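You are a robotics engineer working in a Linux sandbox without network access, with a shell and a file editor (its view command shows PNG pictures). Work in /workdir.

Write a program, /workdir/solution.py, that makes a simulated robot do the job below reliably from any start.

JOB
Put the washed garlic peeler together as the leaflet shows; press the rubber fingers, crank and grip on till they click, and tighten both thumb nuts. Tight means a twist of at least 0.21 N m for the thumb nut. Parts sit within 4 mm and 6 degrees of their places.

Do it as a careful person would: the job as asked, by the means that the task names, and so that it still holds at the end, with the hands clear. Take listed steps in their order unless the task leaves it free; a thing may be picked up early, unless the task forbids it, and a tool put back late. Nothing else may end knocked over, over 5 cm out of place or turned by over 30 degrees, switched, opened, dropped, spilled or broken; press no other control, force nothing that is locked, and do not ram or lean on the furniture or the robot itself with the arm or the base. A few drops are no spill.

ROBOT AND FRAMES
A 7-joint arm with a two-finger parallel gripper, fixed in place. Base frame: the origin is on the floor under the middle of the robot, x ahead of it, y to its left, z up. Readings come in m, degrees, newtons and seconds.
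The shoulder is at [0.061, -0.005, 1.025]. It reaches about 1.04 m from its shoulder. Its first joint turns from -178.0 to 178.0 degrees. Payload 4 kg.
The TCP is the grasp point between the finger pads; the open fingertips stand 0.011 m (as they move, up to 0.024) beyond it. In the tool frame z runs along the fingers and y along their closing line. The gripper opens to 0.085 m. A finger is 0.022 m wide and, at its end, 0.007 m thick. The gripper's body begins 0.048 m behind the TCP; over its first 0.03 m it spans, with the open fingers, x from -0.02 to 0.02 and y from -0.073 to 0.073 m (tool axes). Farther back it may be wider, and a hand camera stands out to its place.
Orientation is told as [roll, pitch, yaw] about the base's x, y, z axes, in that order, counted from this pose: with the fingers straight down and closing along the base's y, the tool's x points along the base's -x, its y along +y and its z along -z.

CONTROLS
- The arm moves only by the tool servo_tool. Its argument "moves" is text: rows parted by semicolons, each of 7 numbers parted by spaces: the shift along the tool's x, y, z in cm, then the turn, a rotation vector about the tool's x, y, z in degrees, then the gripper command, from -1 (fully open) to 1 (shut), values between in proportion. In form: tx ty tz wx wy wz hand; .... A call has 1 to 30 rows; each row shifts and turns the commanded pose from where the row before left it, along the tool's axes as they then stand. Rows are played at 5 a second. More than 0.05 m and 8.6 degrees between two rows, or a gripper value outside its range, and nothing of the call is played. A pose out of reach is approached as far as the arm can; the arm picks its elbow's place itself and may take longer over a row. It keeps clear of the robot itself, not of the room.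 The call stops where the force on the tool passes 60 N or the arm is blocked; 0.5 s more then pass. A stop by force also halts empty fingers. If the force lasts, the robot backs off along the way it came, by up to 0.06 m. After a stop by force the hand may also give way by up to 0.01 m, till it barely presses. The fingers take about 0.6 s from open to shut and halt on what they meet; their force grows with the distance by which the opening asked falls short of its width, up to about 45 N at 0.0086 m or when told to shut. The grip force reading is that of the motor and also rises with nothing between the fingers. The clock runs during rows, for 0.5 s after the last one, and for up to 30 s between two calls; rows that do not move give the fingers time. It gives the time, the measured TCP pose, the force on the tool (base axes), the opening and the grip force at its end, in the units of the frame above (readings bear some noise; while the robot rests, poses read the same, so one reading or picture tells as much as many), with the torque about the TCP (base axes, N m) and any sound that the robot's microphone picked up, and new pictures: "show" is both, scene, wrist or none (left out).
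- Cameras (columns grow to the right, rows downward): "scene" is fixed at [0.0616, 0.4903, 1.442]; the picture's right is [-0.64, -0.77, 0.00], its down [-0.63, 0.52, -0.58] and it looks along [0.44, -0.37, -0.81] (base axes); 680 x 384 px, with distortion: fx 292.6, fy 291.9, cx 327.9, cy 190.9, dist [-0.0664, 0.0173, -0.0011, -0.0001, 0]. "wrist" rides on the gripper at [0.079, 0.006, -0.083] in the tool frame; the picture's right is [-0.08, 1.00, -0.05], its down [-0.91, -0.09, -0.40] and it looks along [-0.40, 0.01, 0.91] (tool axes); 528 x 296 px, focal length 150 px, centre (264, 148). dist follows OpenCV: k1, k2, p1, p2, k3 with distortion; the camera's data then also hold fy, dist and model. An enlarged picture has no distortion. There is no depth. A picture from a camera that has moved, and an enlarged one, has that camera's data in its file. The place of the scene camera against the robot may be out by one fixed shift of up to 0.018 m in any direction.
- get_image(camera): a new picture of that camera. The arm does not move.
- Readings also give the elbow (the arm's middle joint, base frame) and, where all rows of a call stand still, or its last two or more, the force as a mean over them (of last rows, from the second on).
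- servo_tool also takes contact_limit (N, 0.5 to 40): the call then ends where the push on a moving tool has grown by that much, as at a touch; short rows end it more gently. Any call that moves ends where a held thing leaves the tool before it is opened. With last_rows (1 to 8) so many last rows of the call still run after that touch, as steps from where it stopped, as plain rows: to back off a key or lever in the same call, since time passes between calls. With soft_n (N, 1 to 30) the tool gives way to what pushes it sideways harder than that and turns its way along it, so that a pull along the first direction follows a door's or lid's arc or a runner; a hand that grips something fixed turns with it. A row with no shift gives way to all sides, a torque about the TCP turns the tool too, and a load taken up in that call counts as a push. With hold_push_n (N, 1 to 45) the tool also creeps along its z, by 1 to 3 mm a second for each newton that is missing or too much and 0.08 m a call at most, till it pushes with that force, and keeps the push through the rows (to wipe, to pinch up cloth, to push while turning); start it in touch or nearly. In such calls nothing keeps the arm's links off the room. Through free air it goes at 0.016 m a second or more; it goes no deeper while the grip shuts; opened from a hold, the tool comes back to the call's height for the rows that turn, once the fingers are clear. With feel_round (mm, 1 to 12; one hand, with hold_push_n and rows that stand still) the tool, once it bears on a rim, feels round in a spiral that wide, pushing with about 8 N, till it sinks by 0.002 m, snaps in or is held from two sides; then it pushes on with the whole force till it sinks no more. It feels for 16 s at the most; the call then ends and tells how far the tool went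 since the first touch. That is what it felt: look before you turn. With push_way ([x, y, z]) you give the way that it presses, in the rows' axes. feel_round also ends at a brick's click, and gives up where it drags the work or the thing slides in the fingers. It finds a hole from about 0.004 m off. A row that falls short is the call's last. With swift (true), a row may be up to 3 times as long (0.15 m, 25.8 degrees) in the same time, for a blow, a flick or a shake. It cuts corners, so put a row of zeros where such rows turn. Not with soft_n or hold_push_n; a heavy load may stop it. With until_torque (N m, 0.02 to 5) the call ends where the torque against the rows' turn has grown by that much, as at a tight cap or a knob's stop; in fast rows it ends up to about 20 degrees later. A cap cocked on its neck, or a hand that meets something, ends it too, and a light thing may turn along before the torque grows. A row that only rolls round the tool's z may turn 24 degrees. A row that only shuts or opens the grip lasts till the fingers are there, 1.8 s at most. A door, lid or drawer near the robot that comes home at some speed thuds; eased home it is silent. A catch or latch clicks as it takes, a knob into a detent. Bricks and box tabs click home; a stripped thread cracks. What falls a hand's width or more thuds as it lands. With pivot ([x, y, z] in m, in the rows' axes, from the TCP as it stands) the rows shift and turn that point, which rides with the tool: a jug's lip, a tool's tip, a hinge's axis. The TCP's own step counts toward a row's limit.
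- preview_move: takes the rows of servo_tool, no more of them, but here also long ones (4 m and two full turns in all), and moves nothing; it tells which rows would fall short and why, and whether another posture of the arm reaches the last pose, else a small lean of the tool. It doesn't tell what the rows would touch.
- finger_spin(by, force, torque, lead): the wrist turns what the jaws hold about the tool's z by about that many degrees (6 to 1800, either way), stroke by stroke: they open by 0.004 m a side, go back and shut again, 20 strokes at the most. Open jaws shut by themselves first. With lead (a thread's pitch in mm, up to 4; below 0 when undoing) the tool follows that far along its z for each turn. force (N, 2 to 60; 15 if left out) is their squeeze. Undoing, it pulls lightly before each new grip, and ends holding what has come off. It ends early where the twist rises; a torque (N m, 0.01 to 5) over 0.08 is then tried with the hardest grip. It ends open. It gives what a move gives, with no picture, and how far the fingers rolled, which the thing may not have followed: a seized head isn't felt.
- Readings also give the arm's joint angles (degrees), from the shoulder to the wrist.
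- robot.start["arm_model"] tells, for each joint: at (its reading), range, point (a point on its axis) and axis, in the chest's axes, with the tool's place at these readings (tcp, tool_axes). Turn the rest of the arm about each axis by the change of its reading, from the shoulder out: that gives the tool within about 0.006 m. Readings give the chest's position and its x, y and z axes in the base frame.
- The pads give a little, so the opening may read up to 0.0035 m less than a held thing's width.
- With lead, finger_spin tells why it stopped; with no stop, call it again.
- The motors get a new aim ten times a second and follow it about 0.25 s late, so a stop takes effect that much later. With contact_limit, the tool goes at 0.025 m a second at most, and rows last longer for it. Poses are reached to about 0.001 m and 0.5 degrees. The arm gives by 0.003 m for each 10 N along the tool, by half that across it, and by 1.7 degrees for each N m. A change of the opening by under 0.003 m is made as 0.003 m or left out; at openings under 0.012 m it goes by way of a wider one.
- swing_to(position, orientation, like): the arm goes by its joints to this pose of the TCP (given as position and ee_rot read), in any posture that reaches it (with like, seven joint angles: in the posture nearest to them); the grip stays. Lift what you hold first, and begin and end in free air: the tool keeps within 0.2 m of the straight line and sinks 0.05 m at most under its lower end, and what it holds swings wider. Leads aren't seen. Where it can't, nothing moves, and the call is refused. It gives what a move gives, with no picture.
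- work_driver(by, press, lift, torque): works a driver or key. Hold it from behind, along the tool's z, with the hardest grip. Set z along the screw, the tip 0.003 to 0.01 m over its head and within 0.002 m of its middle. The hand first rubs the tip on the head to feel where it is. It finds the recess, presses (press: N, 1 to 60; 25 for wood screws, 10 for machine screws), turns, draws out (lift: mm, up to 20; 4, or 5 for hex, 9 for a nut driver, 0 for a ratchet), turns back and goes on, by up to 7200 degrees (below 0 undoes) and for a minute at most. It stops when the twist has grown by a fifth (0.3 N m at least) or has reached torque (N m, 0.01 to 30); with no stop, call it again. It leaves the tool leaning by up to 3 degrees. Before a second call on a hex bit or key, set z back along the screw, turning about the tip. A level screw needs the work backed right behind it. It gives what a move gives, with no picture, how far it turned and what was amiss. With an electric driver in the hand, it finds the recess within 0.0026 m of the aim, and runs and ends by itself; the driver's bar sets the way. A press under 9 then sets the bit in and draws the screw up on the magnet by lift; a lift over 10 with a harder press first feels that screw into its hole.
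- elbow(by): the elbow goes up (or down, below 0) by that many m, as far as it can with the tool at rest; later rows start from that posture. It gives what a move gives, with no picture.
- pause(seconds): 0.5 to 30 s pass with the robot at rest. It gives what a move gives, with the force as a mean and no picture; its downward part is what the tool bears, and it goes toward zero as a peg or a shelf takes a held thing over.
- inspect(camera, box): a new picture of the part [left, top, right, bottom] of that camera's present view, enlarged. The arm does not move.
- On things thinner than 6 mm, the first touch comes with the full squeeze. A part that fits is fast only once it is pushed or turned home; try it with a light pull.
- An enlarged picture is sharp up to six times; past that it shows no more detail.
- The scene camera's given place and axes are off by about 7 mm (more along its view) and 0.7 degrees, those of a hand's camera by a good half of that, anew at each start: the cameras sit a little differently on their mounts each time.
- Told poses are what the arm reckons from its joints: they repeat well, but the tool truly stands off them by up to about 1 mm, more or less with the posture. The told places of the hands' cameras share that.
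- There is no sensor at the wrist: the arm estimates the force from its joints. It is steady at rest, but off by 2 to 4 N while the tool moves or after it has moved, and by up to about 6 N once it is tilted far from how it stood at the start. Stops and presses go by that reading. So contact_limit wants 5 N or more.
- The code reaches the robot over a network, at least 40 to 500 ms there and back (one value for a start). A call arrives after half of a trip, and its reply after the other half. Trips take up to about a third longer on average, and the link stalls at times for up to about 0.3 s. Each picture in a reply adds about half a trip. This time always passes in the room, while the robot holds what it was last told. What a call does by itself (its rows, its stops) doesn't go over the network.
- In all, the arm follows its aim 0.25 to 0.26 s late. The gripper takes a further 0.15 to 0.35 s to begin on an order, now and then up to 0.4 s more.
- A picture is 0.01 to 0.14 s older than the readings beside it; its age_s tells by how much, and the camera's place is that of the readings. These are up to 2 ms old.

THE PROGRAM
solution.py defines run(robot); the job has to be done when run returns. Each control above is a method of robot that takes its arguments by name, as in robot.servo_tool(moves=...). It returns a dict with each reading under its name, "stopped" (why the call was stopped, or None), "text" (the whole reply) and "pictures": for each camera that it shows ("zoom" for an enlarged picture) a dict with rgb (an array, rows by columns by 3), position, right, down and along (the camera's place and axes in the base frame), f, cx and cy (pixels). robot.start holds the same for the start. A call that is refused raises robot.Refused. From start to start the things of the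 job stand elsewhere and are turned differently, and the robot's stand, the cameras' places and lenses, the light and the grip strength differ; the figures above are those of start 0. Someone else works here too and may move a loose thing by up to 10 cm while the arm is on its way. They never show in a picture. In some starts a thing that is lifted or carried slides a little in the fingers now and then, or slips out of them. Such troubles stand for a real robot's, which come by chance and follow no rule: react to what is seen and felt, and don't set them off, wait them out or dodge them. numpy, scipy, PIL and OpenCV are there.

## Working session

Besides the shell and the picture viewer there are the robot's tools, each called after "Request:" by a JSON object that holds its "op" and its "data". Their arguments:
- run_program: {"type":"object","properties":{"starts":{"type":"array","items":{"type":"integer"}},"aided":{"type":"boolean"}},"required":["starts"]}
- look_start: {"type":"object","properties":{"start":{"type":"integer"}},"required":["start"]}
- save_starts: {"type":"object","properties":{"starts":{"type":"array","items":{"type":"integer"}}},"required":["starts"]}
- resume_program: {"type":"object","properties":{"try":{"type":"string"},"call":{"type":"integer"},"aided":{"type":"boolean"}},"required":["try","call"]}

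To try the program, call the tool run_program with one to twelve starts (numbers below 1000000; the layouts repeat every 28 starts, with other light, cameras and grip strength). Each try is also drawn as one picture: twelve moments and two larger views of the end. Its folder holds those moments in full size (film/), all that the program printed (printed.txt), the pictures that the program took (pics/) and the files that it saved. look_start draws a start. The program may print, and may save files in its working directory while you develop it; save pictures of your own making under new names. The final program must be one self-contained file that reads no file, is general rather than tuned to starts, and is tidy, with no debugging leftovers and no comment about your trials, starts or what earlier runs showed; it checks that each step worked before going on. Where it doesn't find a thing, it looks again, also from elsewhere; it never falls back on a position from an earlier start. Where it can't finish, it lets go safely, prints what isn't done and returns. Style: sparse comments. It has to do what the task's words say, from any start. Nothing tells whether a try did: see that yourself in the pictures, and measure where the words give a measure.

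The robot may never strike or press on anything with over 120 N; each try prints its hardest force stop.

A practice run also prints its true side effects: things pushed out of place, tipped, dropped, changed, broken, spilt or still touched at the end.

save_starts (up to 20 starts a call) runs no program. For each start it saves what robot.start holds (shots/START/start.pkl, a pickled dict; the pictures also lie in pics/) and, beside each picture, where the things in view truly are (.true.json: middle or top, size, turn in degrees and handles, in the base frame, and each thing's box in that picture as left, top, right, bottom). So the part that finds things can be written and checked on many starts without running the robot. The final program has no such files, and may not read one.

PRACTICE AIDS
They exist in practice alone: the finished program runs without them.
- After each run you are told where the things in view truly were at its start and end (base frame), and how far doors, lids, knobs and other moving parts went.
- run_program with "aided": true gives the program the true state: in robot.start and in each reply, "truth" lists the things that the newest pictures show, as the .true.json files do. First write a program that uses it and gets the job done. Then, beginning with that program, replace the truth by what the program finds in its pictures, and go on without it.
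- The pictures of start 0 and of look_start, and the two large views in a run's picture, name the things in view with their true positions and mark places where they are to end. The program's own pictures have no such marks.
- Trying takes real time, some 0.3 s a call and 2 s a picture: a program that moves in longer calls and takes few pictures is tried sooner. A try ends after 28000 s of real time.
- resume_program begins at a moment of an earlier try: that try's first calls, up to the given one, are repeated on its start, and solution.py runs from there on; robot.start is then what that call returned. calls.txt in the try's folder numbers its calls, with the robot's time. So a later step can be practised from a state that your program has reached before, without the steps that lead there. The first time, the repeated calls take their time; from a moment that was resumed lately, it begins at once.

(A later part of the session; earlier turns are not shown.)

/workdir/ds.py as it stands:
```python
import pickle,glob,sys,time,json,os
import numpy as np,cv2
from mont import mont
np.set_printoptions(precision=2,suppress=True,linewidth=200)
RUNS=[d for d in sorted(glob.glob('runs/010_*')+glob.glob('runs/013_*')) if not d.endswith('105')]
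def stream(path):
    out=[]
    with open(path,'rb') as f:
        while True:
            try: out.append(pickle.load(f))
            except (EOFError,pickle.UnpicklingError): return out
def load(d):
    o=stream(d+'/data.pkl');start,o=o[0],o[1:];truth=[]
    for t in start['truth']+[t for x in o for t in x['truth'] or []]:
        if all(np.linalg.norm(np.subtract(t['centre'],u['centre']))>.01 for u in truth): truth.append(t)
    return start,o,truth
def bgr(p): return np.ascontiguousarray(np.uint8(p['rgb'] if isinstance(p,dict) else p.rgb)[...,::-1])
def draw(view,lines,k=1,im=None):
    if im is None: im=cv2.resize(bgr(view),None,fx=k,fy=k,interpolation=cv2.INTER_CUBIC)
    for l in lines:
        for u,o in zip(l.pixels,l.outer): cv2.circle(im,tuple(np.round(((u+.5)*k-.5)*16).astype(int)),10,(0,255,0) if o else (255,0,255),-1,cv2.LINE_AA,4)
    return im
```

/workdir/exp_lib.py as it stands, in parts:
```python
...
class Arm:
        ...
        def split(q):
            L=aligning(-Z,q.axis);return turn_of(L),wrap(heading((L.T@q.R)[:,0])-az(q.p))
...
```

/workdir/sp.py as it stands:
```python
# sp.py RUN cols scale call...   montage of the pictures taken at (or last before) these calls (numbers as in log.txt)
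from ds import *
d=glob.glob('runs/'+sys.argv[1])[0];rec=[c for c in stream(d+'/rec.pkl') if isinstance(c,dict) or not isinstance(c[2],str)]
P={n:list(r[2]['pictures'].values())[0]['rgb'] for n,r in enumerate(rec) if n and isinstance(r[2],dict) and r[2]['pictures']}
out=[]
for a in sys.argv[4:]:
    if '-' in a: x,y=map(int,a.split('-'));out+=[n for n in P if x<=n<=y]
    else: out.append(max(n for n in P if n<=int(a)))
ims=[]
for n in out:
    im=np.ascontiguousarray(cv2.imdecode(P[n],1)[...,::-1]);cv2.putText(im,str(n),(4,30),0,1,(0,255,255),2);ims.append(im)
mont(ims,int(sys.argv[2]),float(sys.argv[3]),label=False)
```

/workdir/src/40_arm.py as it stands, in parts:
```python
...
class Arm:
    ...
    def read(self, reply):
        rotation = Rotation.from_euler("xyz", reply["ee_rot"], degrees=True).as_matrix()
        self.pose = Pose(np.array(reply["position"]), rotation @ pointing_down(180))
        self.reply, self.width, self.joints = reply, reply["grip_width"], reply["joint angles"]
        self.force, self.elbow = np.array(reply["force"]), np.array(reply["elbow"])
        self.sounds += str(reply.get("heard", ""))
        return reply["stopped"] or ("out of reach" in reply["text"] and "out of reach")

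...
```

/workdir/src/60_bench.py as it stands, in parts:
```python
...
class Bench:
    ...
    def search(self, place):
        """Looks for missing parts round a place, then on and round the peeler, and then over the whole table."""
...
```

Request:
{"op": "run_program", "data": {"starts": [154,155,160,162,165,166,167,168,169,170,171,172], "aided": true}}

```text
start 154: the program ran to its end; ended at 1386 s after 772 calls; force stops 0; side effects: none; picture: runs/026_start154/film.png
truly, at the start (base frame, m): peeler base middle [0.519, 0.324, 0.795], turned -23.0 degrees; skin pan middle [0.351, 0.579, 0.75], turned 41.0 degrees; thrust collar middle [0.604, 0.427, 0.745], turned 43.0 degrees; rotor middle [0.252, 0.38, 0.79], turned 10.0 degrees; peeler drum middle [0.727, 0.258, 0.775], turned 144.0 degrees; peeler lid middle [0.573, 0.06, 0.751], turned -73.0 degrees; brass bush middle [0.195, 0.512, 0.748], turned -16.0 degrees; feed stopper middle [0.675, 0.402, 0.751], turned 55.0 degrees; rubber finger middle [0.479, 0.167, 0.747], turned 76.0 degrees; rubber finger middle [0.304, 0.706, 0.747], turned -120.0 degrees; rubber finger middle [0.252, 0.527, 0.747], turned -129.0 degrees; rubber finger middle [0.46, 0.498, 0.747], turned 68.0 degrees; rubber finger middle [0.377, 0.351, 0.747], turned 57.0 degrees; rubber finger middle [0.354, 0.281, 0.747], turned -179.0 degrees; thumb nut middle [0.444, 0.23, 0.746], turned -107.0 degrees; thumb nut middle [0.411, 0.434, 0.746], turned -31.0 degrees
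truly, at the end (base frame, m): peeler base middle [0.519, 0.324, 0.795], turned -23.0 degrees; skin pan middle [0.519, 0.325, 0.763], turned -49.0 degrees; rotor middle [0.519, 0.324, 0.827], turned 9.0 degrees; peeler drum middle [0.519, 0.325, 0.792], turned 173.0 degrees; peeler lid middle [0.519, 0.324, 0.84], turned -24.0 degrees; brass bush middle [0.519, 0.324, 0.837], turned 1.0 degrees; feed stopper middle [0.504, 0.29, 0.851], turned 85.0 degrees; thumb nut middle [0.445, 0.356, 0.841], turned 139.0 degrees; thumb nut middle [0.592, 0.293, 0.841], turned 133.0 degrees; crank middle [0.546, 0.313, 0.876], turned -22.0 degrees; crank grip middle [0.572, 0.303, 0.888], turned -39.0 degrees
The peeler is together and both nuts are tight.

start 155: the program ran to its end; ended at 1271 s after 680 calls; force stops 0; side effects: none; picture: runs/026_start155/film.png
truly, at the start (base frame, m): peeler base middle [0.426, 0.31, 0.796], turned -102.0 degrees; skin pan middle [0.355, 0.067, 0.75], turned -136.0 degrees; thrust collar middle [0.344, 0.504, 0.745], turned 0.0 degrees; rotor middle [0.316, 0.651, 0.792], turned -177.0 degrees; peeler drum middle [0.563, 0.072, 0.776], turned -160.0 degrees; peeler lid middle [0.485, 0.555, 0.751], turned 151.0 degrees; brass bush middle [0.241, 0.348, 0.747], turned 131.0 degrees; feed stopper middle [0.457, 0.076, 0.751], turned -102.0 degrees; rubber finger middle [0.6, 0.389, 0.747], turned -40.0 degrees; rubber finger middle [0.31, 0.305, 0.747], turned -164.0 degrees; rubber finger middle [0.569, 0.306, 0.747], turned 6.0 degrees; rubber finger middle [0.579, 0.442, 0.747], turned 74.0 degrees; rubber finger middle [0.343, 0.422, 0.747], turned 131.0 degrees; rubber finger middle [0.625, 0.671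, 0.747], turned -86.0 degrees; thumb nut middle [0.25, 0.169, 0.746], turned -178.0 degrees; thumb nut middle [0.647, 0.459, 0.746], turned -58.0 degrees
truly, at the end (base frame, m): peeler base middle [0.426, 0.31, 0.796], turned -102.0 degrees; skin pan middle [0.426, 0.31, 0.764], turned 163.0 degrees; rotor middle [0.426, 0.311, 0.83], turned -126.0 degrees; peeler drum middle [0.427, 0.31, 0.794], turned -159.0 degrees; peeler lid middle [0.426, 0.31, 0.843], turned 77.0 degrees; brass bush middle [0.426, 0.311, 0.84], turned 85.0 degrees; feed stopper middle [0.465, 0.302, 0.855], turned -72.0 degrees; thumb nut middle [0.408, 0.228, 0.844], turned -108.0 degrees; thumb nut middle [0.444, 0.391, 0.844], turned 83.0 degrees; crank middle [0.433, 0.34, 0.881], turned 76.0 degrees; crank grip middle [0.44, 0.368, 0.894], turned -136.0 degrees
The peeler is together and both nuts are tight.

start 160: the program ran to its end; ended at 1305 s after 754 calls; force stops 0; side effects: none; picture: runs/026_start160/film.png
truly, at the start (base frame, m): peeler base middle [0.481, 0.287, 0.794], turned -97.0 degrees; skin pan middle [0.503, 0.521, 0.749], turned 80.0 degrees; thrust collar middle [0.376, 0.674, 0.745], turned 80.0 degrees; rotor middle [0.498, 0.697, 0.79], turned -19.0 degrees; peeler drum middle [0.587, 0.097, 0.775], turned 146.0 degrees; peeler lid middle [0.382, 0.019, 0.75], turned -91.0 degrees; brass bush middle [0.297, 0.399, 0.747], turned 15.0 degrees; feed stopper middle [0.292, 0.5, 0.75], turned 151.0 degrees; rubber finger middle [0.593, 0.372, 0.746], turned -101.0 degrees; rubber finger middle [0.351, 0.222, 0.746], turned 127.0 degrees; rubber finger middle [0.342, 0.448, 0.746], turned 37.0 degrees; rubber finger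 middle [0.731, -0.105, 0.746], turned -10.0 degrees; rubber finger middle [0.345, 0.368, 0.746], turned 53.0 degrees; thumb nut middle [0.73, 0.043, 0.746], turned 14.0 degrees; thumb nut middle [0.573, 0.585, 0.746], turned -96.0 degrees; crank middle [0.569, -0.042, 0.748], turned 47.0 degrees
truly, at the end (base frame, m): peeler base middle [0.481, 0.287, 0.794], turned -98.0 degrees; skin pan middle [0.481, 0.287, 0.763], turned 123.0 degrees; rotor middle [0.481, 0.287, 0.827], turned 30.0 degrees; peeler drum middle [0.481, 0.288, 0.792], turned 87.0 degrees; peeler lid middle [0.481, 0.287, 0.84], turned 82.0 degrees; brass bush middle [0.481, 0.288, 0.837], turned -139.0 degrees; feed stopper middle [0.52, 0.282, 0.852], turned 88.0 degrees; thumb nut middle [0.47, 0.206, 0.841], turned 51.0 degrees; thumb nut middle [0.491, 0.367, 0.841], turned -156.0 degrees; crank middle [0.486, 0.317, 0.877], turned 81.0 degrees; crank grip middle [0.49, 0.344, 0.889], turned -118.0 degrees
Trying again: the arm was stopped on its way: stopped in row 6: the held thing left the tool; the commanded pose is now the measured one
The peeler is together and both nuts are tight.

start 162: the program ran to its end; ended at 1571 s after 779 calls; force stops 0; side effects: none; picture: runs/026_start162/film.png
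truly, at the start (base frame, m): peeler base middle [0.468, 0.302, 0.795], turned -32.0 degrees; skin pan middle [0.353, 0.595, 0.751], turned -58.0 degrees; thrust collar middle [0.841, 0.232, 0.746], turned 82.0 degrees; rotor middle [0.833, 0.347, 0.791], turned 143.0 degrees; peeler drum middle [0.138, 0.525, 0.776], turned 49.0 degrees; peeler lid middle [0.559, 0.097, 0.752], turned -91.0 degrees; brass bush middle [0.633, 0.435, 0.749], turned 25.0 degrees; feed stopper middle [0.184, 0.42, 0.752], turned -26.0 degrees; rubber finger middle [0.666, 0.24, 0.748], turned -45.0 degrees; rubber finger middle [0.435, 0.157, 0.748], turned 100.0 degrees; rubber finger middle [0.229, 0.633, 0.748], turned 112.0 degrees; rubber finger middle [0.275, 0.416, 0.748], turned 40.0 degrees; rubber finger middle [0.231, 0.351, 0.748], turned -179.0 degrees; rubber finger middle [0.283, 0.498, 0.748], turned 127.0 degrees; thumb nut middle [0.604, 0.509, 0.747], turned -20.0 degrees; thumb nut middle [0.546, 0.452, 0.747], turned 51.0 degrees
truly, at the end (base frame, m): peeler base middle [0.468, 0.302, 0.795], turned -32.0 degrees; skin pan middle [0.467, 0.303, 0.764], turned -117.0 degrees; rotor middle [0.469, 0.302, 0.827], turned -179.0 degrees; peeler drum middle [0.467, 0.303, 0.793], turned 79.0 degrees; peeler lid middle [0.468, 0.303, 0.84], turned -32.0 degrees; brass bush middle [0.469, 0.302, 0.837], turned -3.0 degrees; feed stopper middle [0.449, 0.271, 0.851], turned -11.0 degrees; thumb nut middle [0.535, 0.26, 0.841], turned -83.0 degrees; thumb nut middle [0.4, 0.344, 0.841], turned -61.0 degrees; crank middle [0.494, 0.287, 0.876], turned -30.0 degrees; crank grip middle [0.518, 0.273, 0.888], turned -61.0 degrees
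Trying again: the rotor doesn't go on
Trying again: the rotor doesn't go on
The peeler is together and both nuts are tight.

start 165: the program ran to its end; ended at 1267 s after 720 calls; force stops 0; side effects: none; picture: runs/026_start165/film.png
truly, at the start (base frame, m): peeler base middle [0.499, -0.079, 0.798], turned -106.0 degrees; skin pan middle [0.582, 0.163, 0.754], turned -7.0 degrees; thrust collar middle [0.419, 0.277, 0.75], turned 156.0 degrees; rotor middle [0.379, 0.186, 0.794], turned 97.0 degrees; peeler drum middle [0.521, -0.287, 0.779], turned -121.0 degrees; peeler lid middle [0.434, -0.431, 0.755], turned 4.0 degrees; brass bush middle [0.369, -0.181, 0.752], turned 129.0 degrees; feed stopper middle [0.684, -0.272, 0.755], turned -88.0 degrees; rubber finger middle [0.361, -0.098, 0.751], turned -111.0 degrees; rubber finger middle [0.662, -0.147, 0.751], turned 172.0 degrees; rubber finger middle [0.346, -0.033, 0.751], turned 174.0 degrees; rubber finger middle [0.55, 0.28, 0.751], turned -156.0 degrees; rubber finger middle [0.406, 0.415, 0.751], turned -117.0 degrees; rubber finger middle [0.629, 0.0, 0.751], turned 95.0 degrees; thumb nut middle [0.414, 0.038, 0.751], turned -43.0 degrees; thumb nut middle [0.322, 0.032, 0.751], turned 160.0 degrees
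truly, at the end (base frame, m): peeler base middle [0.499, -0.079, 0.798], turned -106.0 degrees; skin pan middle [0.5, -0.079, 0.768], turned -157.0 degrees; rotor middle [0.499, -0.078, 0.83], turned 102.0 degrees; peeler drum middle [0.501, -0.079, 0.796], turned -16.0 degrees; peeler lid middle [0.5, -0.079, 0.843], turned 74.0 degrees; brass bush middle [0.5, -0.078, 0.84], turned 62.0 degrees; feed stopper middle [0.536, -0.089, 0.854], turned 17.0 degrees; rubber finger middle [0.492, -0.044, 0.797], turned -50.0 degrees; rubber finger middle [0.465, -0.068, 0.798], turned -61.0 degrees; thumb nut middle [0.521, -0.003, 0.844], turned -103.0 degrees; thumb nut middle [0.478, -0.155, 0.843], turned 173.0 degrees; crank middle [0.508, -0.05, 0.878], turned 72.0 degrees; crank grip middle [0.516, -0.024, 0.89], turned -35.0 degrees
Trying again: the collar isn't where it was seen
Trying again: the arm was stopped on its way: stopped in row 6: the held thing left the tool; the commanded pose is now the measured one
The peeler is together and both nuts are tight.

start 166: the program ran to its end; ended at 1290 s after 744 calls; force stops 0; side effects: none; picture: runs/026_start166/film.png
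truly, at the start (base frame, m): peeler base middle [0.581, 0.35, 0.795], turned -164.0 degrees; skin pan middle [0.539, 0.644, 0.749], turned -131.0 degrees; thrust collar middle [0.347, 0.359, 0.744], turned -173.0 degrees; rotor middle [0.322, 0.605, 0.791], turned -36.0 degrees; peeler drum middle [0.628, 0.146, 0.775], turned 118.0 degrees; peeler lid middle [0.397, 0.082, 0.75], turned -163.0 degrees; brass bush middle [0.436, 0.629, 0.746], turned -93.0 degrees; feed stopper middle [0.618, 0.544, 0.75], turned -7.0 degrees; rubber finger middle [0.408, 0.374, 0.746], turned 156.0 degrees; rubber finger middle [0.417, 0.451, 0.746], turned 65.0 degrees; rubber finger middle [0.395, 0.726, 0.746], turned -122.0 degrees; rubber finger middle [0.335, 0.406, 0.746], turned 41.0 degrees; rubber finger middle [0.273, 0.422, 0.746], turned 63.0 degrees; rubber finger middle [0.409, 0.578, 0.746], turned -95.0 degrees; thumb nut middle [0.622, -0.064, 0.745], turned -26.0 degrees; thumb nut middle [0.452, 0.521, 0.745], turned 95.0 degrees
truly, at the end (base frame, m): peeler base middle [0.581, 0.35, 0.795], turned -164.0 degrees; skin pan middle [0.581, 0.349, 0.763], turned -57.0 degrees; rotor middle [0.581, 0.35, 0.828], turned -69.0 degrees; peeler drum middle [0.581, 0.349, 0.793], turned 30.0 degrees; peeler lid middle [0.581, 0.35, 0.842], turned -164.0 degrees; brass bush middle [0.569, 0.192, 0.75], turned -50.0 degrees; feed stopper middle [0.618, 0.544, 0.75], turned -7.0 degrees; rubber finger middle [0.567, 0.385, 0.794], turned 14.0 degrees; rubber finger middle [0.544, 0.356, 0.794], turned -137.0 degrees; thumb nut middle [0.622, -0.064, 0.745], turned -26.0 degrees; thumb nut middle [0.452, 0.521, 0.745], turned 95.0 degrees; crank middle [0.387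, 0.294, 0.748], turned -38.0 degrees; crank grip middle [0.462, 0.2, 0.751], turned 44.0 degrees
Trying again: the finger isn't where it was seen
Trying again: the arm was stopped on its way: stopped in row 8: the held thing left the tool; the commanded pose is now the measured one
Trying again: the arm was stopped on its way: stopped in row 5: the held thing left the tool; the commanded pose is now the measured one
Trying again: the arm was stopped on its way: stopped in row 11: the held thing left the tool; the commanded pose is now the measured one
Trying again: the bush doesn't go on
Trying again: the bush doesn't go on
Trying again: the bush isn't where it was seen
Trying again: the bush isn't where it was seen
Trying again: the bush isn't where it was seen
Trying again: the bush isn't where it was seen
Trying again: the bush isn't where it was seen
Stopped: the bush isn't where it was seen. Not done: bush, stopper, nut, nut, crank, grip

start 167: the program ran to its end; ended at 1828 s after 814 calls; force stops 0; side effects: none; picture: runs/026_start167/film.png
truly, at the start (base frame, m): peeler base middle [0.414, 0.378, 0.792], turned 32.0 degrees; skin pan middle [0.319, 0.517, 0.748], turned -58.0 degrees; thrust collar middle [0.391, 0.583, 0.743], turned 57.0 degrees; rotor middle [0.173, 0.428, 0.788], turned 142.0 degrees; peeler drum middle [0.626, 0.375, 0.773], turned -57.0 degrees; peeler lid middle [0.525, 0.191, 0.749], turned 172.0 degrees; brass bush middle [0.106, 0.569, 0.746], turned 28.0 degrees; feed stopper middle [0.714, 0.253, 0.749], turned 21.0 degrees; rubber finger middle [0.261, 0.253, 0.745], turned -118.0 degrees; rubber finger middle [0.323, 0.645, 0.745], turned -36.0 degrees; rubber finger middle [0.615,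 0.091, 0.745], turned -21.0 degrees; rubber finger middle [0.253, 0.597, 0.745], turned 161.0 degrees; rubber finger middle [0.321, 0.259, 0.745], turned 18.0 degrees; rubber finger middle [0.161, 0.539, 0.745], turned -41.0 degrees; thumb nut middle [0.312, 0.777, 0.744], turned 8.0 degrees; thumb nut middle [0.217, 0.706, 0.744], turned 72.0 degrees
truly, at the end (base frame, m): peeler base middle [0.414, 0.378, 0.792], turned 32.0 degrees; skin pan middle [0.415, 0.379, 0.761], turned 20.0 degrees; rotor middle [0.413, 0.378, 0.825], turned 145.0 degrees; peeler drum middle [0.415, 0.379, 0.79], turned 17.0 degrees; peeler lid middle [0.414, 0.379, 0.837], turned -148.0 degrees; brass bush middle [0.413, 0.378, 0.834], turned -163.0 degrees; feed stopper middle [0.394, 0.411, 0.849], turned 111.0 degrees; thumb nut middle [0.347, 0.336, 0.838], turned 92.0 degrees; thumb nut middle [0.482, 0.42, 0.838], turned 43.0 degrees; crank middle [0.388, 0.362, 0.873], turned -148.0 degrees; crank grip middle [0.365, 0.347, 0.885], turned -59.0 degrees
Trying again: the arm was stopped on its way: stopped in row 4: the held thing left the tool; the commanded pose is now the measured one
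Trying again: the arm was stopped on its way: stopped in row 6: the held thing left the tool; the commanded pose is now the measured one
Trying again: the arm was stopped on its way: stopped in row 5: the held thing left the tool; the commanded pose is now the measured one
The peeler is together and both nuts are tight.

start 168: the program ran to its end; ended at 1266 s after 713 calls; force stops 0; side effects: none; picture: runs/026_start168/film.png
truly, at the start (base frame, m): peeler base middle [0.507, 0.339, 0.793], turned -48.0 degrees; skin pan middle [0.455, 0.555, 0.748], turned -112.0 degrees; thrust collar middle [0.351, 0.449, 0.743], turned 113.0 degrees; rotor middle [0.311, 0.344, 0.789], turned -70.0 degrees; peeler drum middle [0.724, 0.243, 0.773], turned 131.0 degrees; peeler lid middle [0.63, 0.102, 0.749], turned 121.0 degrees; brass bush middle [0.686, 0.375, 0.745], turned -141.0 degrees; feed stopper middle [0.287, 0.621, 0.749], turned -111.0 degrees; rubber finger middle [0.787, -0.025, 0.744], turned 142.0 degrees; rubber finger middle [0.172, 0.44, 0.744], turned 137.0 degrees; rubber finger middle [0.175, 0.562, 0.744], turned -106.0 degrees; rubber finger middle [0.226, 0.483, 0.744], turned -146.0 degrees; rubber finger middle [0.312, 0.771, 0.744], turned 57.0 degrees; thumb nut middle [0.339, 0.211, 0.744], turned -86.0 degrees; thumb nut middle [0.274, 0.706, 0.744], turned 137.0 degrees; crank middle [0.618, -0.035, 0.747], turned -130.0 degrees
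truly, at the end (base frame, m): peeler base middle [0.507, 0.339, 0.793], turned -49.0 degrees; skin pan middle [0.507, 0.34, 0.761], turned 143.0 degrees; rotor middle [0.507, 0.34, 0.826], turned -74.0 degrees; peeler drum middle [0.507, 0.339, 0.791], turned 176.0 degrees; peeler lid middle [0.507, 0.34, 0.839], turned 131.0 degrees; brass bush middle [0.507, 0.34, 0.836], turned -95.0 degrees; feed stopper middle [0.537, 0.366, 0.851], turned -81.0 degrees; thumb nut middle [0.453, 0.401, 0.84], turned 84.0 degrees; thumb nut middle [0.561, 0.278, 0.84], turned -125.0 degrees; crank middle [0.488, 0.362, 0.876], turned 129.0 degrees; crank grip middle [0.47, 0.385, 0.889], turned -66.0 degrees
The peeler is together and both nuts are tight.

start 169: the program ran to its end; ended at 1431 s after 755 calls; force stops 0; side effects: none; picture: runs/026_start169/film.png
truly, at the start (base frame, m): peeler base middle [0.435, 0.362, 0.804], turned 135.0 degrees; skin pan middle [0.596, 0.106, 0.758], turned -135.0 degrees; thrust collar middle [0.521, 0.525, 0.753], turned 145.0 degrees; rotor middle [0.695, 0.311, 0.8], turned -180.0 degrees; peeler drum middle [0.194, 0.416, 0.784], turned -48.0 degrees; peeler lid middle [0.313, 0.595, 0.759], turned 3.0 degrees; brass bush middle [0.361, 0.472, 0.756], turned 94.0 degrees; feed stopper middle [0.873, 0.289, 0.759], turned -142.0 degrees; rubber finger middle [0.416, 0.212, 0.755], turned -163.0 degrees; rubber finger middle [0.364, 0.739, 0.755], turned -104.0 degrees; rubber finger middle [0.436, 0.516, 0.755], turned 21.0 degrees; rubber finger middle [0.149, 0.603, 0.755], turned -87.0 degrees; rubber finger middle [0.273, 0.284, 0.755], turned -153.0 degrees; rubber finger middle [0.461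, 0.656, 0.755], turned 0.0 degrees; thumb nut middle [0.57, 0.386, 0.754], turned 55.0 degrees; thumb nut middle [0.146, 0.645, 0.754], turned -14.0 degrees
truly, at the end (base frame, m): peeler base middle [0.435, 0.362, 0.804], turned 135.0 degrees; skin pan middle [0.435, 0.363, 0.772], turned -165.0 degrees; rotor middle [0.435, 0.362, 0.837], turned -173.0 degrees; peeler drum middle [0.435, 0.362, 0.802], turned -167.0 degrees; peeler lid middle [0.434, 0.362, 0.851], turned -45.0 degrees; brass bush middle [0.435, 0.362, 0.847], turned 155.0 degrees; feed stopper middle [0.407, 0.334, 0.863], turned -52.0 degrees; thumb nut middle [0.376, 0.421, 0.852], turned -43.0 degrees; thumb nut middle [0.493, 0.304, 0.852], turned -118.0 degrees; crank middle [0.455, 0.342, 0.889], turned -45.0 degrees; crank grip middle [0.476, 0.321, 0.902], turned -103.0 degrees
The peeler is together and both nuts are tight.

start 170: the program ran to its end; ended at 1277 s after 722 calls; force stops 0; side effects: none; picture: runs/026_start170/film.png
truly, at the start (base frame, m): peeler base middle [0.436, 0.362, 0.796], turned -48.0 degrees; skin pan middle [0.31, 0.533, 0.749], turned 141.0 degrees; thrust collar middle [0.254, 0.692, 0.744], turned -139.0 degrees; rotor middle [0.226, 0.407, 0.791], turned -40.0 degrees; peeler drum middle [0.633, 0.29, 0.776], turned -40.0 degrees; peeler lid middle [0.541, 0.107, 0.75], turned 9.0 degrees; brass bush middle [0.516, 0.522, 0.747], turned 45.0 degrees; feed stopper middle [0.077, 0.62, 0.75], turned 173.0 degrees; rubber finger middle [0.347, 0.208, 0.746], turned -5.0 degrees; rubber finger middle [0.309, 0.318, 0.746], turned -69.0 degrees; rubber finger middle [0.165, 0.519, 0.746], turned -22.0 degrees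; rubber finger middle [0.051, 0.524, 0.746], turned -96.0 degrees; rubber finger middle [0.497, 0.566, 0.746], turned 26.0 degrees; rubber finger middle [0.865, 0.414, 0.746], turned -101.0 degrees; thumb nut middle [0.7, 0.153, 0.745], turned -38.0 degrees; thumb nut middle [0.232, 0.771, 0.745], turned -82.0 degrees
truly, at the end (base frame, m): peeler base middle [0.436, 0.362, 0.796], turned -48.0 degrees; skin pan middle [0.437, 0.362, 0.763], turned 51.0 degrees; rotor middle [0.436, 0.363, 0.829], turned -39.0 degrees; peeler drum middle [0.438, 0.362, 0.793], turned -145.0 degrees; peeler lid middle [0.437, 0.362, 0.842], turned 132.0 degrees; brass bush middle [0.436, 0.363, 0.839], turned 29.0 degrees; feed stopper middle [0.467, 0.389, 0.855], turned 159.0 degrees; thumb nut middle [0.38, 0.423, 0.844], turned 142.0 degrees; thumb nut middle [0.493, 0.3, 0.843], turned 97.0 degrees; crank middle [0.416, 0.385, 0.881], turned 132.0 degrees; crank grip middle [0.397, 0.407, 0.893], turned -74.0 degrees
The peeler is together and both nuts are tight.

start 171: the program ran to its end; ended at 1650 s after 763 calls; force stops 0; side effects: none; picture: runs/026_start171/film.png
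truly, at the start (base frame, m): peeler base middle [0.518, 0.358, 0.788], turned -30.0 degrees; skin pan middle [0.366, 0.515, 0.744], turned -63.0 degrees; thrust collar middle [0.108, 0.403, 0.74], turned -98.0 degrees; rotor middle [0.726, 0.182, 0.784], turned -53.0 degrees; peeler drum middle [0.326, 0.35, 0.769], turned 77.0 degrees; peeler lid middle [0.621, -0.026, 0.745], turned 125.0 degrees; brass bush middle [0.589, 0.43, 0.742], turned -51.0 degrees; feed stopper middle [0.535, 0.173, 0.745], turned 50.0 degrees; rubber finger middle [0.337, 0.155, 0.741], turned 150.0 degrees; rubber finger middle [0.162, 0.453, 0.741], turned 143.0 degrees; rubber finger middle [0.373, 0.141, 0.741], turned 159.0 degrees; rubber finger middle [0.252, 0.519, 0.741], turned -156.0 degrees; rubber finger middle [0.469, 0.166, 0.741], turned -105.0 degrees; rubber finger middle [0.424, 0.199, 0.741], turned 145.0 degrees; thumb nut middle [0.367, 0.266, 0.74], turned 61.0 degrees; thumb nut middle [0.382, 0.725, 0.74], turned 155.0 degrees
truly, at the end (base frame, m): peeler base middle [0.518, 0.358, 0.788], turned -30.0 degrees; skin pan middle [0.519, 0.358, 0.757], turned 176.0 degrees; rotor middle [0.518, 0.358, 0.82], turned -61.0 degrees; peeler drum middle [0.52, 0.359, 0.786], turned -28.0 degrees; peeler lid middle [0.519, 0.359, 0.832], turned 149.0 degrees; brass bush middle [0.518, 0.359, 0.829], turned -39.0 degrees; feed stopper middle [0.538, 0.391, 0.843], turned 110.0 degrees; thumb nut middle [0.451, 0.398, 0.833], turned -11.0 degrees; thumb nut middle [0.586, 0.318, 0.833], turned 56.0 degrees; crank middle [0.494, 0.374, 0.868], turned 147.0 degrees; crank grip middle [0.472, 0.389, 0.88], turned -75.0 degrees
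Trying again: the collar isn't where it was seen
The peeler is together and both nuts are tight.

start 172: the program ran to its end; ended at 1466 s after 855 calls; force stops 0; side effects: none; picture: runs/026_start172/film.png
truly, at the start (base frame, m): peeler base middle [0.535, -0.072, 0.79], turned -173.0 degrees; skin pan middle [0.38, -0.557, 0.745], turned 109.0 degrees; thrust collar middle [0.438, 0.235, 0.74], turned 93.0 degrees; rotor middle [0.419, 0.086, 0.786], turned 20.0 degrees; peeler drum middle [0.329, -0.164, 0.77], turned 18.0 degrees; peeler lid middle [0.77, 0.149, 0.746], turned -108.0 degrees; brass bush middle [0.318, 0.111, 0.743], turned -114.0 degrees; feed stopper middle [0.553, 0.094, 0.746], turned 36.0 degrees; rubber finger middle [0.619, -0.182, 0.742], turned 169.0 degrees; rubber finger middle [0.369, -0.072, 0.742], turned 159.0 degrees; rubber finger middle [0.62, -0.51, 0.742], turned 150.0 degrees; rubber finger middle [0.439, -0.336, 0.742], turned -51.0 degrees; rubber finger middle [0.333, -0.007, 0.742], turned -13.0 degrees; rubber finger middle [0.29, -0.052, 0.742], turned -16.0 degrees; thumb nut middle [0.663, 0.049, 0.741], turned -46.0 degrees; thumb nut middle [0.292, 0.069, 0.741], turned 161.0 degrees
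truly, at the end (base frame, m): peeler base middle [0.535, -0.072, 0.79], turned -173.0 degrees; skin pan middle [0.535, -0.072, 0.758], turned 78.0 degrees; rotor middle [0.535, -0.072, 0.822], turned 15.0 degrees; peeler drum middle [0.537, -0.072, 0.788], turned 3.0 degrees; peeler lid middle [0.535, -0.072, 0.835], turned -173.0 degrees; brass bush middle [0.535, -0.072, 0.832], turned 157.0 degrees; feed stopper middle [0.531, -0.034, 0.847], turned -9.0 degrees; thumb nut middle [0.615, -0.062, 0.836], turned -40.0 degrees; thumb nut middle [0.455, -0.082, 0.836], turned -91.0 degrees; crank middle [0.507, -0.076, 0.872], turned -172.0 degrees; crank grip middle [0.479, -0.079, 0.885], turned -120.0 degrees
Trying again: the arm was stopped on its way: stopped in row 6: the held thing left the tool; the commanded pose is now the measured one
Trying again: the arm was stopped on its way: stopped in row 8: the held thing left the tool; the commanded pose is now the measured one
Trying again: the pictures of the nut don't agree
Trying again: the pictures of the nut don't agree
Trying again: the pictures of the nut don't agree
Trying again: the pictures of the nut don't agree
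Trying again: the pictures of the nut don't agree
Trying again: the arm was stopped on its way: stopped in row 8: the held thing left the tool; the commanded pose is now the measured one
The peeler is together and both nuts are tight.
```

```bash
cd /workdir && grep -v elbow runs/026_start166/log.txt | awk '/mount lid/{f=1} f' | cut -c1-200 | head -70
```

```text
 467  775.3 p119 mount lid cpu 43 TRUE peeler lid [0.9 0.9 0.8] tilt 0 ======
 469  779.9 p120 grasp cost 3.6 att [ -7. -13.   0. -29.] w26 r0.73
 471  783.1 p121 examine bush[436 629 747] tilt0 s0.94
 475  789.1 p122 check_hold bush change [-0.3  0.1  0.1] [-0.4 -0.4 -0. ] score 0.81 w 25.6
 476  790.9 p122 fetch bush tool err [-0.5  0.6 -0.2] [ 0.1  0.2 -0. ] width 25.6/25.6 j [ 66  62   8  52   0  53 -33]
 477  794.1 p122    > servo_tool {} z959.7 F [-0.9, 1.7, 0.6] w0.0 heard: thud | stopped in row 11: the held thing left the tool
 477  794.1 p122 TROUBLE the arm was stopped on its way: stopped in row 11: the held thing left the tool; the commanded pose is now the measured one
 482  800.8 p124 candidates bush[326 382 751] tilt90 s0.70, bush[326 383 747] tilt180 s0.54, bush[328 384 747] tilt0 s0.43, bush[638 530 751] tilt90 s0.14, bush[592 543 751] tilt90 s0.13
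 482  800.8 p124 candidates bush[689 350 765] tilt90 s0.15, bush[640 451 761] tilt180 s0.14, bush[637 450 761] tilt0 s0.13, bush[688 369 761] tilt180 s0.08, bush[688 369 761] tilt0 s0.08
 482  800.8 p124 candidates bush[636 283 768] tilt90 s0.21, bush[574 299 764] tilt0 s0.12, bush[529 399 764] tilt0 s0.05, bush[529 399 764] tilt180 s0.04, bush[529 399 768] tilt90 s0.04
 482  800.8 p124 candidates bush[541 387 793] tilt90 s0.32, bush[620 313 788] tilt180 s0.28, bush[620 312 788] tilt0 s0.27, bush[545 390 788] tilt180 s0.27, bush[541 387 788] tilt0 s0.26
 482  800.8 p124 candidates bush[570 387 844] tilt0 s0.33, bush[666 339 848] tilt90 s0.12, bush[662 396 844] tilt0 s0.12, bush[663 432 844] tilt180 s0.06, bush[662 397 844] tilt180 s0.06
 482  800.8 p124 search missing []
 484  805.1 p125 grasp cost 11.8 att [ 27.  36.   0. 143.] w26 r0.48
 487  813.1 p126 examine bush[326 381 751] tilt90 s0.87
 491  818.9 p127 check_hold bush change [0. 0. 0.] [0. 0. 0.] score 0.25 w 25.2
 492  820.7 p127 fetch bush tool err [ 0.4  0.5 -0.1] [ 1.2 -0.4  0. ] width 25.2/25.6 j [ 37  72 -16  49  -6 100 152]
 496  831.8 p128 sight rotor moved [ 0.3 -0.8] score 0.66
 499  835.0 p129 check_hold bush* change [0. 0. 0.] [0. 0. 0.] score 0.41 w 25.2
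 501  839.1 p129    > servo_tool {'contact_limit': 8} z904.0 F [0.5, 2.0, 1.4] w25.2 stopped in row 7: touch
 502  841.0 p129    > servo_tool {'contact_limit': 8} z904.1 F [0.6, 2.7, -0.1] w25.2 stopped in row 5: touch
 502  841.0 p129 lower err [ 0.6 -0.7 45. ] [0.2 0.  0.1] F [ 0.6  2.7 -0.1]
 503  841.0 p130 check_hold bush* change [0. 0. 0.] [0. 0. 0.] score 0.37 w 25.2
 504  851.9 p130    > servo_tool {'hold_push_n': 8, 'feel_round': 4} z894.4 F [-0.4, 2.8, 0.2] w25.2 the tool went since the first touch: [-0.0032, -0.0014, -0.0094] | stopped in row 5: it sank and be
 505  853.5 p130    > servo_tool {'contact_limit': 8} z893.7 F [0.0, 1.8, -1.0] w25.2 stopped in row 4: touch
 505  853.5 p130 lower err [ 0.1  0.6 34.6] [0.2 0.4 0.1] F [ 0.   1.8 -1. ]
 506  859.4 p130    > servo_tool {'hold_push_n': 8, 'feel_round': 6} z869.3 F [1.8, 1.6, 2.4] w24.8 the tool went since the first touch: [-0.0014, -0.0004, -0.0243] | stopped in row 5: it sank and bea
 507  861.3 p130    > servo_tool {'contact_limit': 8} z869.7 F [0.9, 2.2, 2.8] w24.8 stopped in row 4: touch
 507  861.3 p130 lower err [ 0.  -0.2 10.6] [0.5 0.9 0.4] F [0.9 2.2 2.8]
 508  862.8 p130 TROUBLE the bush doesn't go on
 512  866.8 p131 sight rotor moved [0.8 0.7] score 0.67
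 515  870.0 p132 check_hold bush* change [0. 0. 0.] [0. 0. 0.] score 0.32 w 24.8
 517  874.2 p132    > servo_tool {'contact_limit': 8} z904.3 F [0.6, 1.1, 1.2] w24.8 stopped in row 8: touch
 518  876.0 p132    > servo_tool {'contact_limit': 8} z904.3 F [0.2, 1.3, 0.9] w24.8 stopped in row 5: touch
 518  876.0 p132 lower err [ 0.5  1.  45.2] [ 0.1  0.1 -0. ] F [0.2 1.3 0.9]
 519  876.0 p133 check_hold bush* change [0. 0. 0.] [0. 0. 0.] score 0.30 w 24.8
 520  894.2 p133    > servo_tool {'hold_push_n': 8, 'feel_round': 4} z904.2 F [-0.7, 0.8, 9.3] w24.8 the tool went since the first touch: [0.0009, -0.0004, 0.0]
 521  895.9 p133    > servo_tool {'contact_limit': 8} z904.3 F [-0.6, 1.1, 0.7] w24.8 stopped in row 4: touch
 521  895.9 p133 lower err [ 0.1  0.8 45.2] [ 0.3 -0.2  0.1] F [-0.6  1.1  0.7]
 522  913.4 p133    > servo_tool {'hold_push_n': 8, 'feel_round': 6} z904.5 F [-3.5, 3.3, 7.5] w24.8 the tool went since the first touch: [0.0062, -0.0007, 0.0002]
 523  915.0 p133    > servo_tool {'contact_limit': 8} z904.4 F [-1.7, 2.6, 0.2] w24.8 stopped in row 4: touch
 523  915.0 p133 lower err [ 0.5 -1.2 45.3] [0.  0.1 0.1] F [-1.7  2.6  0.2]
 524  916.0 p133 TROUBLE the bush doesn't go on
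 528  925.7 p133    > servo_tool {'contact_limit': 8} z778.9 F [0.4, 0.1, 1.0] w24.8 stopped in row 9: touch
 529  927.4 p133    > servo_tool {'contact_limit': 8} z778.9 F [0.4, -0.2, 0.8] w24.8 stopped in row 4: touch
 529  927.4 p133 lower err [ 0.5  1.2 17.4] [ 0.3 -0.1 -0. ] F [ 0.4 -0.2  0.8]
 531  930.1 p133 lay_aside at [572.2 190.5 738.6]
 535  935.5 p135 candidates bush[567 192 747] tilt0 s0.53, bush[567 192 747] tilt180 s0.48, bush[466 362 751] tilt90 s0.26, bush[475 330 751] tilt90 s0.24, bush[480 311 751] tilt90 s0.22
 535  935.5 p135 search missing []
 537  938.8 p136 grasp cost 2.1 att [ 0.  0.  0. 24.] w26 r0.54
 540  943.3 p137 TROUBLE the bush isn't where it was seen
 545  950.6 p139 candidates bush[566 192 747] tilt0 s0.57, bush[567 192 747] tilt180 s0.50, bush[490 276 751] tilt90 s0.24, bush[476 325 751] tilt90 s0.22, bush[484 298 751] tilt90 s0.22
 549  956.0 p141 candidates bush[566 192 747] tilt0 s0.46, bush[566 191 747] tilt180 s0.43, bush[638 532 751] tilt90 s0.19, bush[692 374 747] tilt180 s0.17, bush[592 543 751] tilt90 s0.17
 549  956.0 p141 candidates bush[687 373 765] tilt90 s0.21, bush[688 369 761] tilt180 s0.18, bush[639 451 761] tilt180 s0.17, bush[688 368 761] tilt0 s0.16, bush[635 450 761] tilt0 s0.12
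 549  956.0 p141 candidates bush[637 283 768] tilt90 s0.16, bush[608 290 768] tilt90 s0.15, bush[528 413 768] tilt90 s0.11, bush[527 399 764] tilt0 s0.04, bush[637 298 764] tilt180 s0.03
 549  956.0 p141 candidates bush[620 314 788] tilt180 s0.28, bush[541 386 788] tilt180 s0.26, bush[614 306 788] tilt0 s0.24, bush[538 389 793] tilt90 s0.22, bush[541 387 788] tilt0 s0.21
 549  956.0 p141 candidates bush[666 339 848] tilt90 s0.13, bush[667 267 848] tilt90 s0.05, bush[662 394 844] tilt0 s0.04, bush[663 432 844] tilt180 s0.04, bush[664 396 844] tilt180 s0.03
 561  977.8 p147 candidates stopper[617 545 750] tilt0 s0.95, grip[461 200 751] tilt90 s0.85, nut[451 520 745] tilt0 s0.84, nut[621 -64 746] tilt0 s0.81, crank[386 293 748] tilt0 s0.73
 561  977.8 p147 candidates bush[566 191 747] tilt0 s0.62, bush[567 190 747] tilt180 s0.48, bush[622 -64 747] tilt180 s0.46, bush[452 521 747] tilt180 s0.44, bush[620 -64 747] tilt0 s0.43
 561  977.8 p147 take_stock stopper[617 545 750] tilt0 s0.95, grip[461 200 751] tilt90 s0.85, nut[451 520 745] tilt0 s0.84, nut[621 -64 746] tilt0 s0.81, crank[386 293 748] tilt0 s0.73, leaflet[817 34
 573  999.0 p153 candidates stopper[617 545 750] tilt0 s0.96, nut[451 521 745] tilt0 s0.85, grip[461 199 751] tilt90 s0.82, nut[621 -64 745] tilt0 s0.79, crank[386 293 748] tilt0 s0.79
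 573  999.0 p153 take_stock stopper[617 545 750] tilt0 s0.96, nut[451 521 745] tilt0 s0.85, grip[461 199 751] tilt90 s0.82, nut[621 -64 745] tilt0 s0.79, crank[386 293 748] tilt0 s0.79, bush[566 191 7
 573  999.0 p153 search missing []
 575 1006.1 p154 grasp cost 2.1 att [  0.   0.   0. -36.] w26 r0.54
 579 1013.1 p155 TROUBLE the bush isn't where it was seen
 584 1020.3 p157 candidates bush[566 191 747] tilt0 s0.57, bush[567 191 747] tilt180 s0.51, bush[467 356 751] tilt90 s0.26, bush[490 274 751] tilt90 s0.22, bush[480 313 751] tilt90 s0.22
 588 1025.8 p159 candidates bush[566 192 747] tilt0 s0.46, bush[566 191 747] tilt180 s0.43, bush[689 373 751] tilt90 s0.21, bush[592 543 751] tilt90 s0.16, bush[691 374 747] tilt0 s0.10
 588 1025.8 p159 candidates bush[686 369 765] tilt90 s0.18, bush[689 369 761] tilt180 s0.17, bush[688 369 761] tilt0 s0.15, bush[634 452 761] tilt0 s0.09, bush[688 350 765] tilt90 s0.07
 588 1025.8 p159 candidates bush[635 283 768] tilt90 s0.19, bush[576 299 764] tilt0 s0.09, bush[528 297 768] tilt90 s0.06, bush[530 403 768] tilt90 s0.04, bush[525 399 764] tilt180 s0.04
 588 1025.8 p159 candidates bush[621 315 788] tilt180 s0.28, bush[541 386 788] tilt180 s0.28, bush[541 388 788] tilt0 s0.27, bush[615 307 788] tilt0 s0.24, bush[548 306 788] tilt0 s0.23
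```

```bash
cd /workdir && export OMP_NUM_THREADS=1; python sp.py 026_start166 3 0.7 487 491 499 503 540 579
```

```text
(no output)
```

View /workdir/v/m.png

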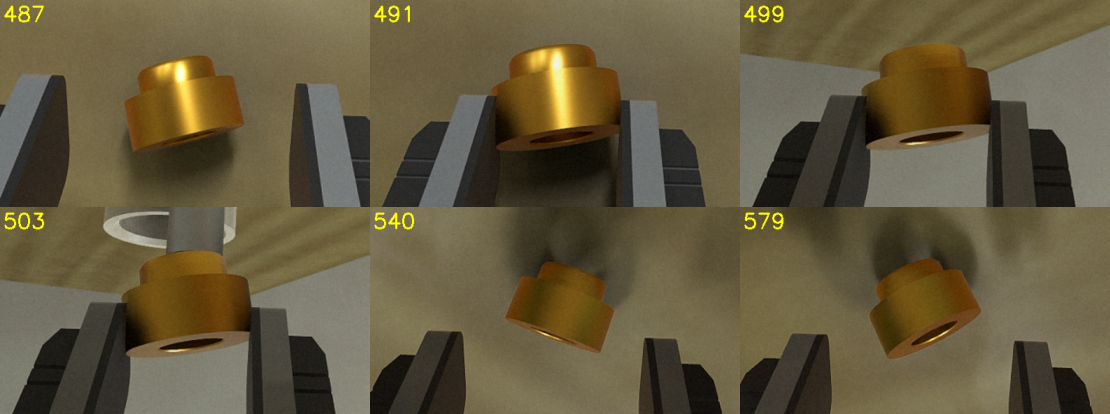

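```bash
cd /workdir && cat > slips.py <<'E'
import re,glob,sys
for f in sorted(glob.glob('runs/%s/log.txt'%sys.argv[1])):
    L=open(f).read().split('\n'); name=None; nf=0
    for i,l in enumerate(L):
        m=re.search(r'check_hold (\w+)',l)
        if m: name=m[1]
        if ' fetch ' in l: nf+=1; t0=float(l.split()[1]); at=[x for x in L[:i] if 'examine' in x][-1].split('examine ')[1]
        if 'TROUBLE' in l and ('left the tool' in l or 'slipped' in l or "come up" in l):
            nxt=[x for x in L[i:] if 'examine '+name in x or 'candidates' in x][:1]
            print(f[5:-8],name,'fetch#',nf,'dt %.1f'%(float(l.split()[1])-t0),at,'->',re.search(r'z\d+',L[i-1]) and re.search(r'z\d+',L[i-1])[0],nxt and nxt[0][28:66])
E
python slips.py '0*'
```

```text
016_start149 bush fetch# 21 dt 0.7 bush[514 271 746] tilt0 s0.92 -> z801 bush[514 270 747] tilt0 s0.83, bush[51
025_start156 finger fetch# 11 dt 3.8 finger[408  97 753] tilt90 s0.91 -> z826 finger[452  94 753] tilt90 s0.89, fing
025_start160 finger fetch# 23 dt 2.2 finger[672 598 746] tilt90 s0.90 -> z940 finger[728 651 746] tilt90 s0.93, fing
025_start162 finger fetch# 22 dt 1.6 finger[632 227 755] tilt0 s0.98 -> z799 finger[654 227 747] tilt90 s0.85, fing
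025_start162 finger fetch# 32 dt 3.4 finger[301 363 754] tilt0 s0.98 -> z799 finger[302 362 754] tilt0 s0.95, finge
025_start163 collar fetch# 2 dt 2.6 collar[359 -14 748] tilt0 s0.56 -> z922 collar[ 388 -102  753] tilt90 s0.72, c
025_start163 crank fetch# 25 dt 23.5 crank[ 735 -323  752] tilt0 s0.92 -> z794 crank[ 562 -247  752] tilt0 s0.82, cra
025_start164 lid fetch# 19 dt 1.5 lid[577  85 754] tilt0 s0.97 -> z940 lid[564  59 754] tilt0 s0.96, lid[580 
025_start164 bush fetch# 21 dt 0.7 bush[ 558 -112  751] tilt0 s0.93 -> z805 bush[ 562 -117  751] tilt0 s0.79, bush
026_start160 lid fetch# 20 dt 1.6 lid[382  20 750] tilt0 s0.96 -> z979 lid[267  26 751] tilt0 s0.94, lid[307 
026_start165 finger fetch# 10 dt 1.8 finger[ 662 -147  752] tilt90 s0.92 -> z824 finger[662 -65 759] tilt0 s0.97, finge
026_start166 finger fetch# 17 dt 2.4 finger[333 462 754] tilt0 s0.98 -> z939 finger[366 443 753] tilt0 s0.96, finge
026_start166 drum fetch# 19 dt 1.9 drum[628 146 775] tilt0 s0.83 -> z1031 drum[686 206 776] tilt0 s0.75, drum[78
026_start166 bush fetch# 22 dt 3.2 bush[436 629 747] tilt0 s0.94 -> z959 bush[326 382 751] tilt90 s0.70, bush[3
026_start167 lid fetch# 18 dt 1.4 lid[525 191 749] tilt0 s0.87 -> z900 lid[529 206 749] tilt0 s0.95, lid[479 
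026_start167 bush fetch# 20 dt 1.9 bush[105 569 745] tilt0 s0.89 -> z937 bush[147 541 745] tilt180 s0.84, bush[
026_start167 bush fetch# 22 dt 1.6 bush[166 548 749] tilt90 s0.91 -> z954 bush[181 547 745] tilt0 s0.86, bush[18
026_start172 pan fetch# 1 dt 1.9 pan[ 380 -557  744] tilt0 s0.86 -> z913 pan[ 396 -494  744] tilt0 s0.85, pan[ 
026_start172 nut fetch# 25 dt 2.3 nut[293  69 740] tilt0 s0.79 -> z933 nut[415  24 740] tilt180 s0.77, nut[41
026_start172 nut fetch# 26 dt 2.0 nut[414  24 737] tilt0 s0.80 -> z845 nut[419  11 740] tilt0 s0.78, nut[419 
```

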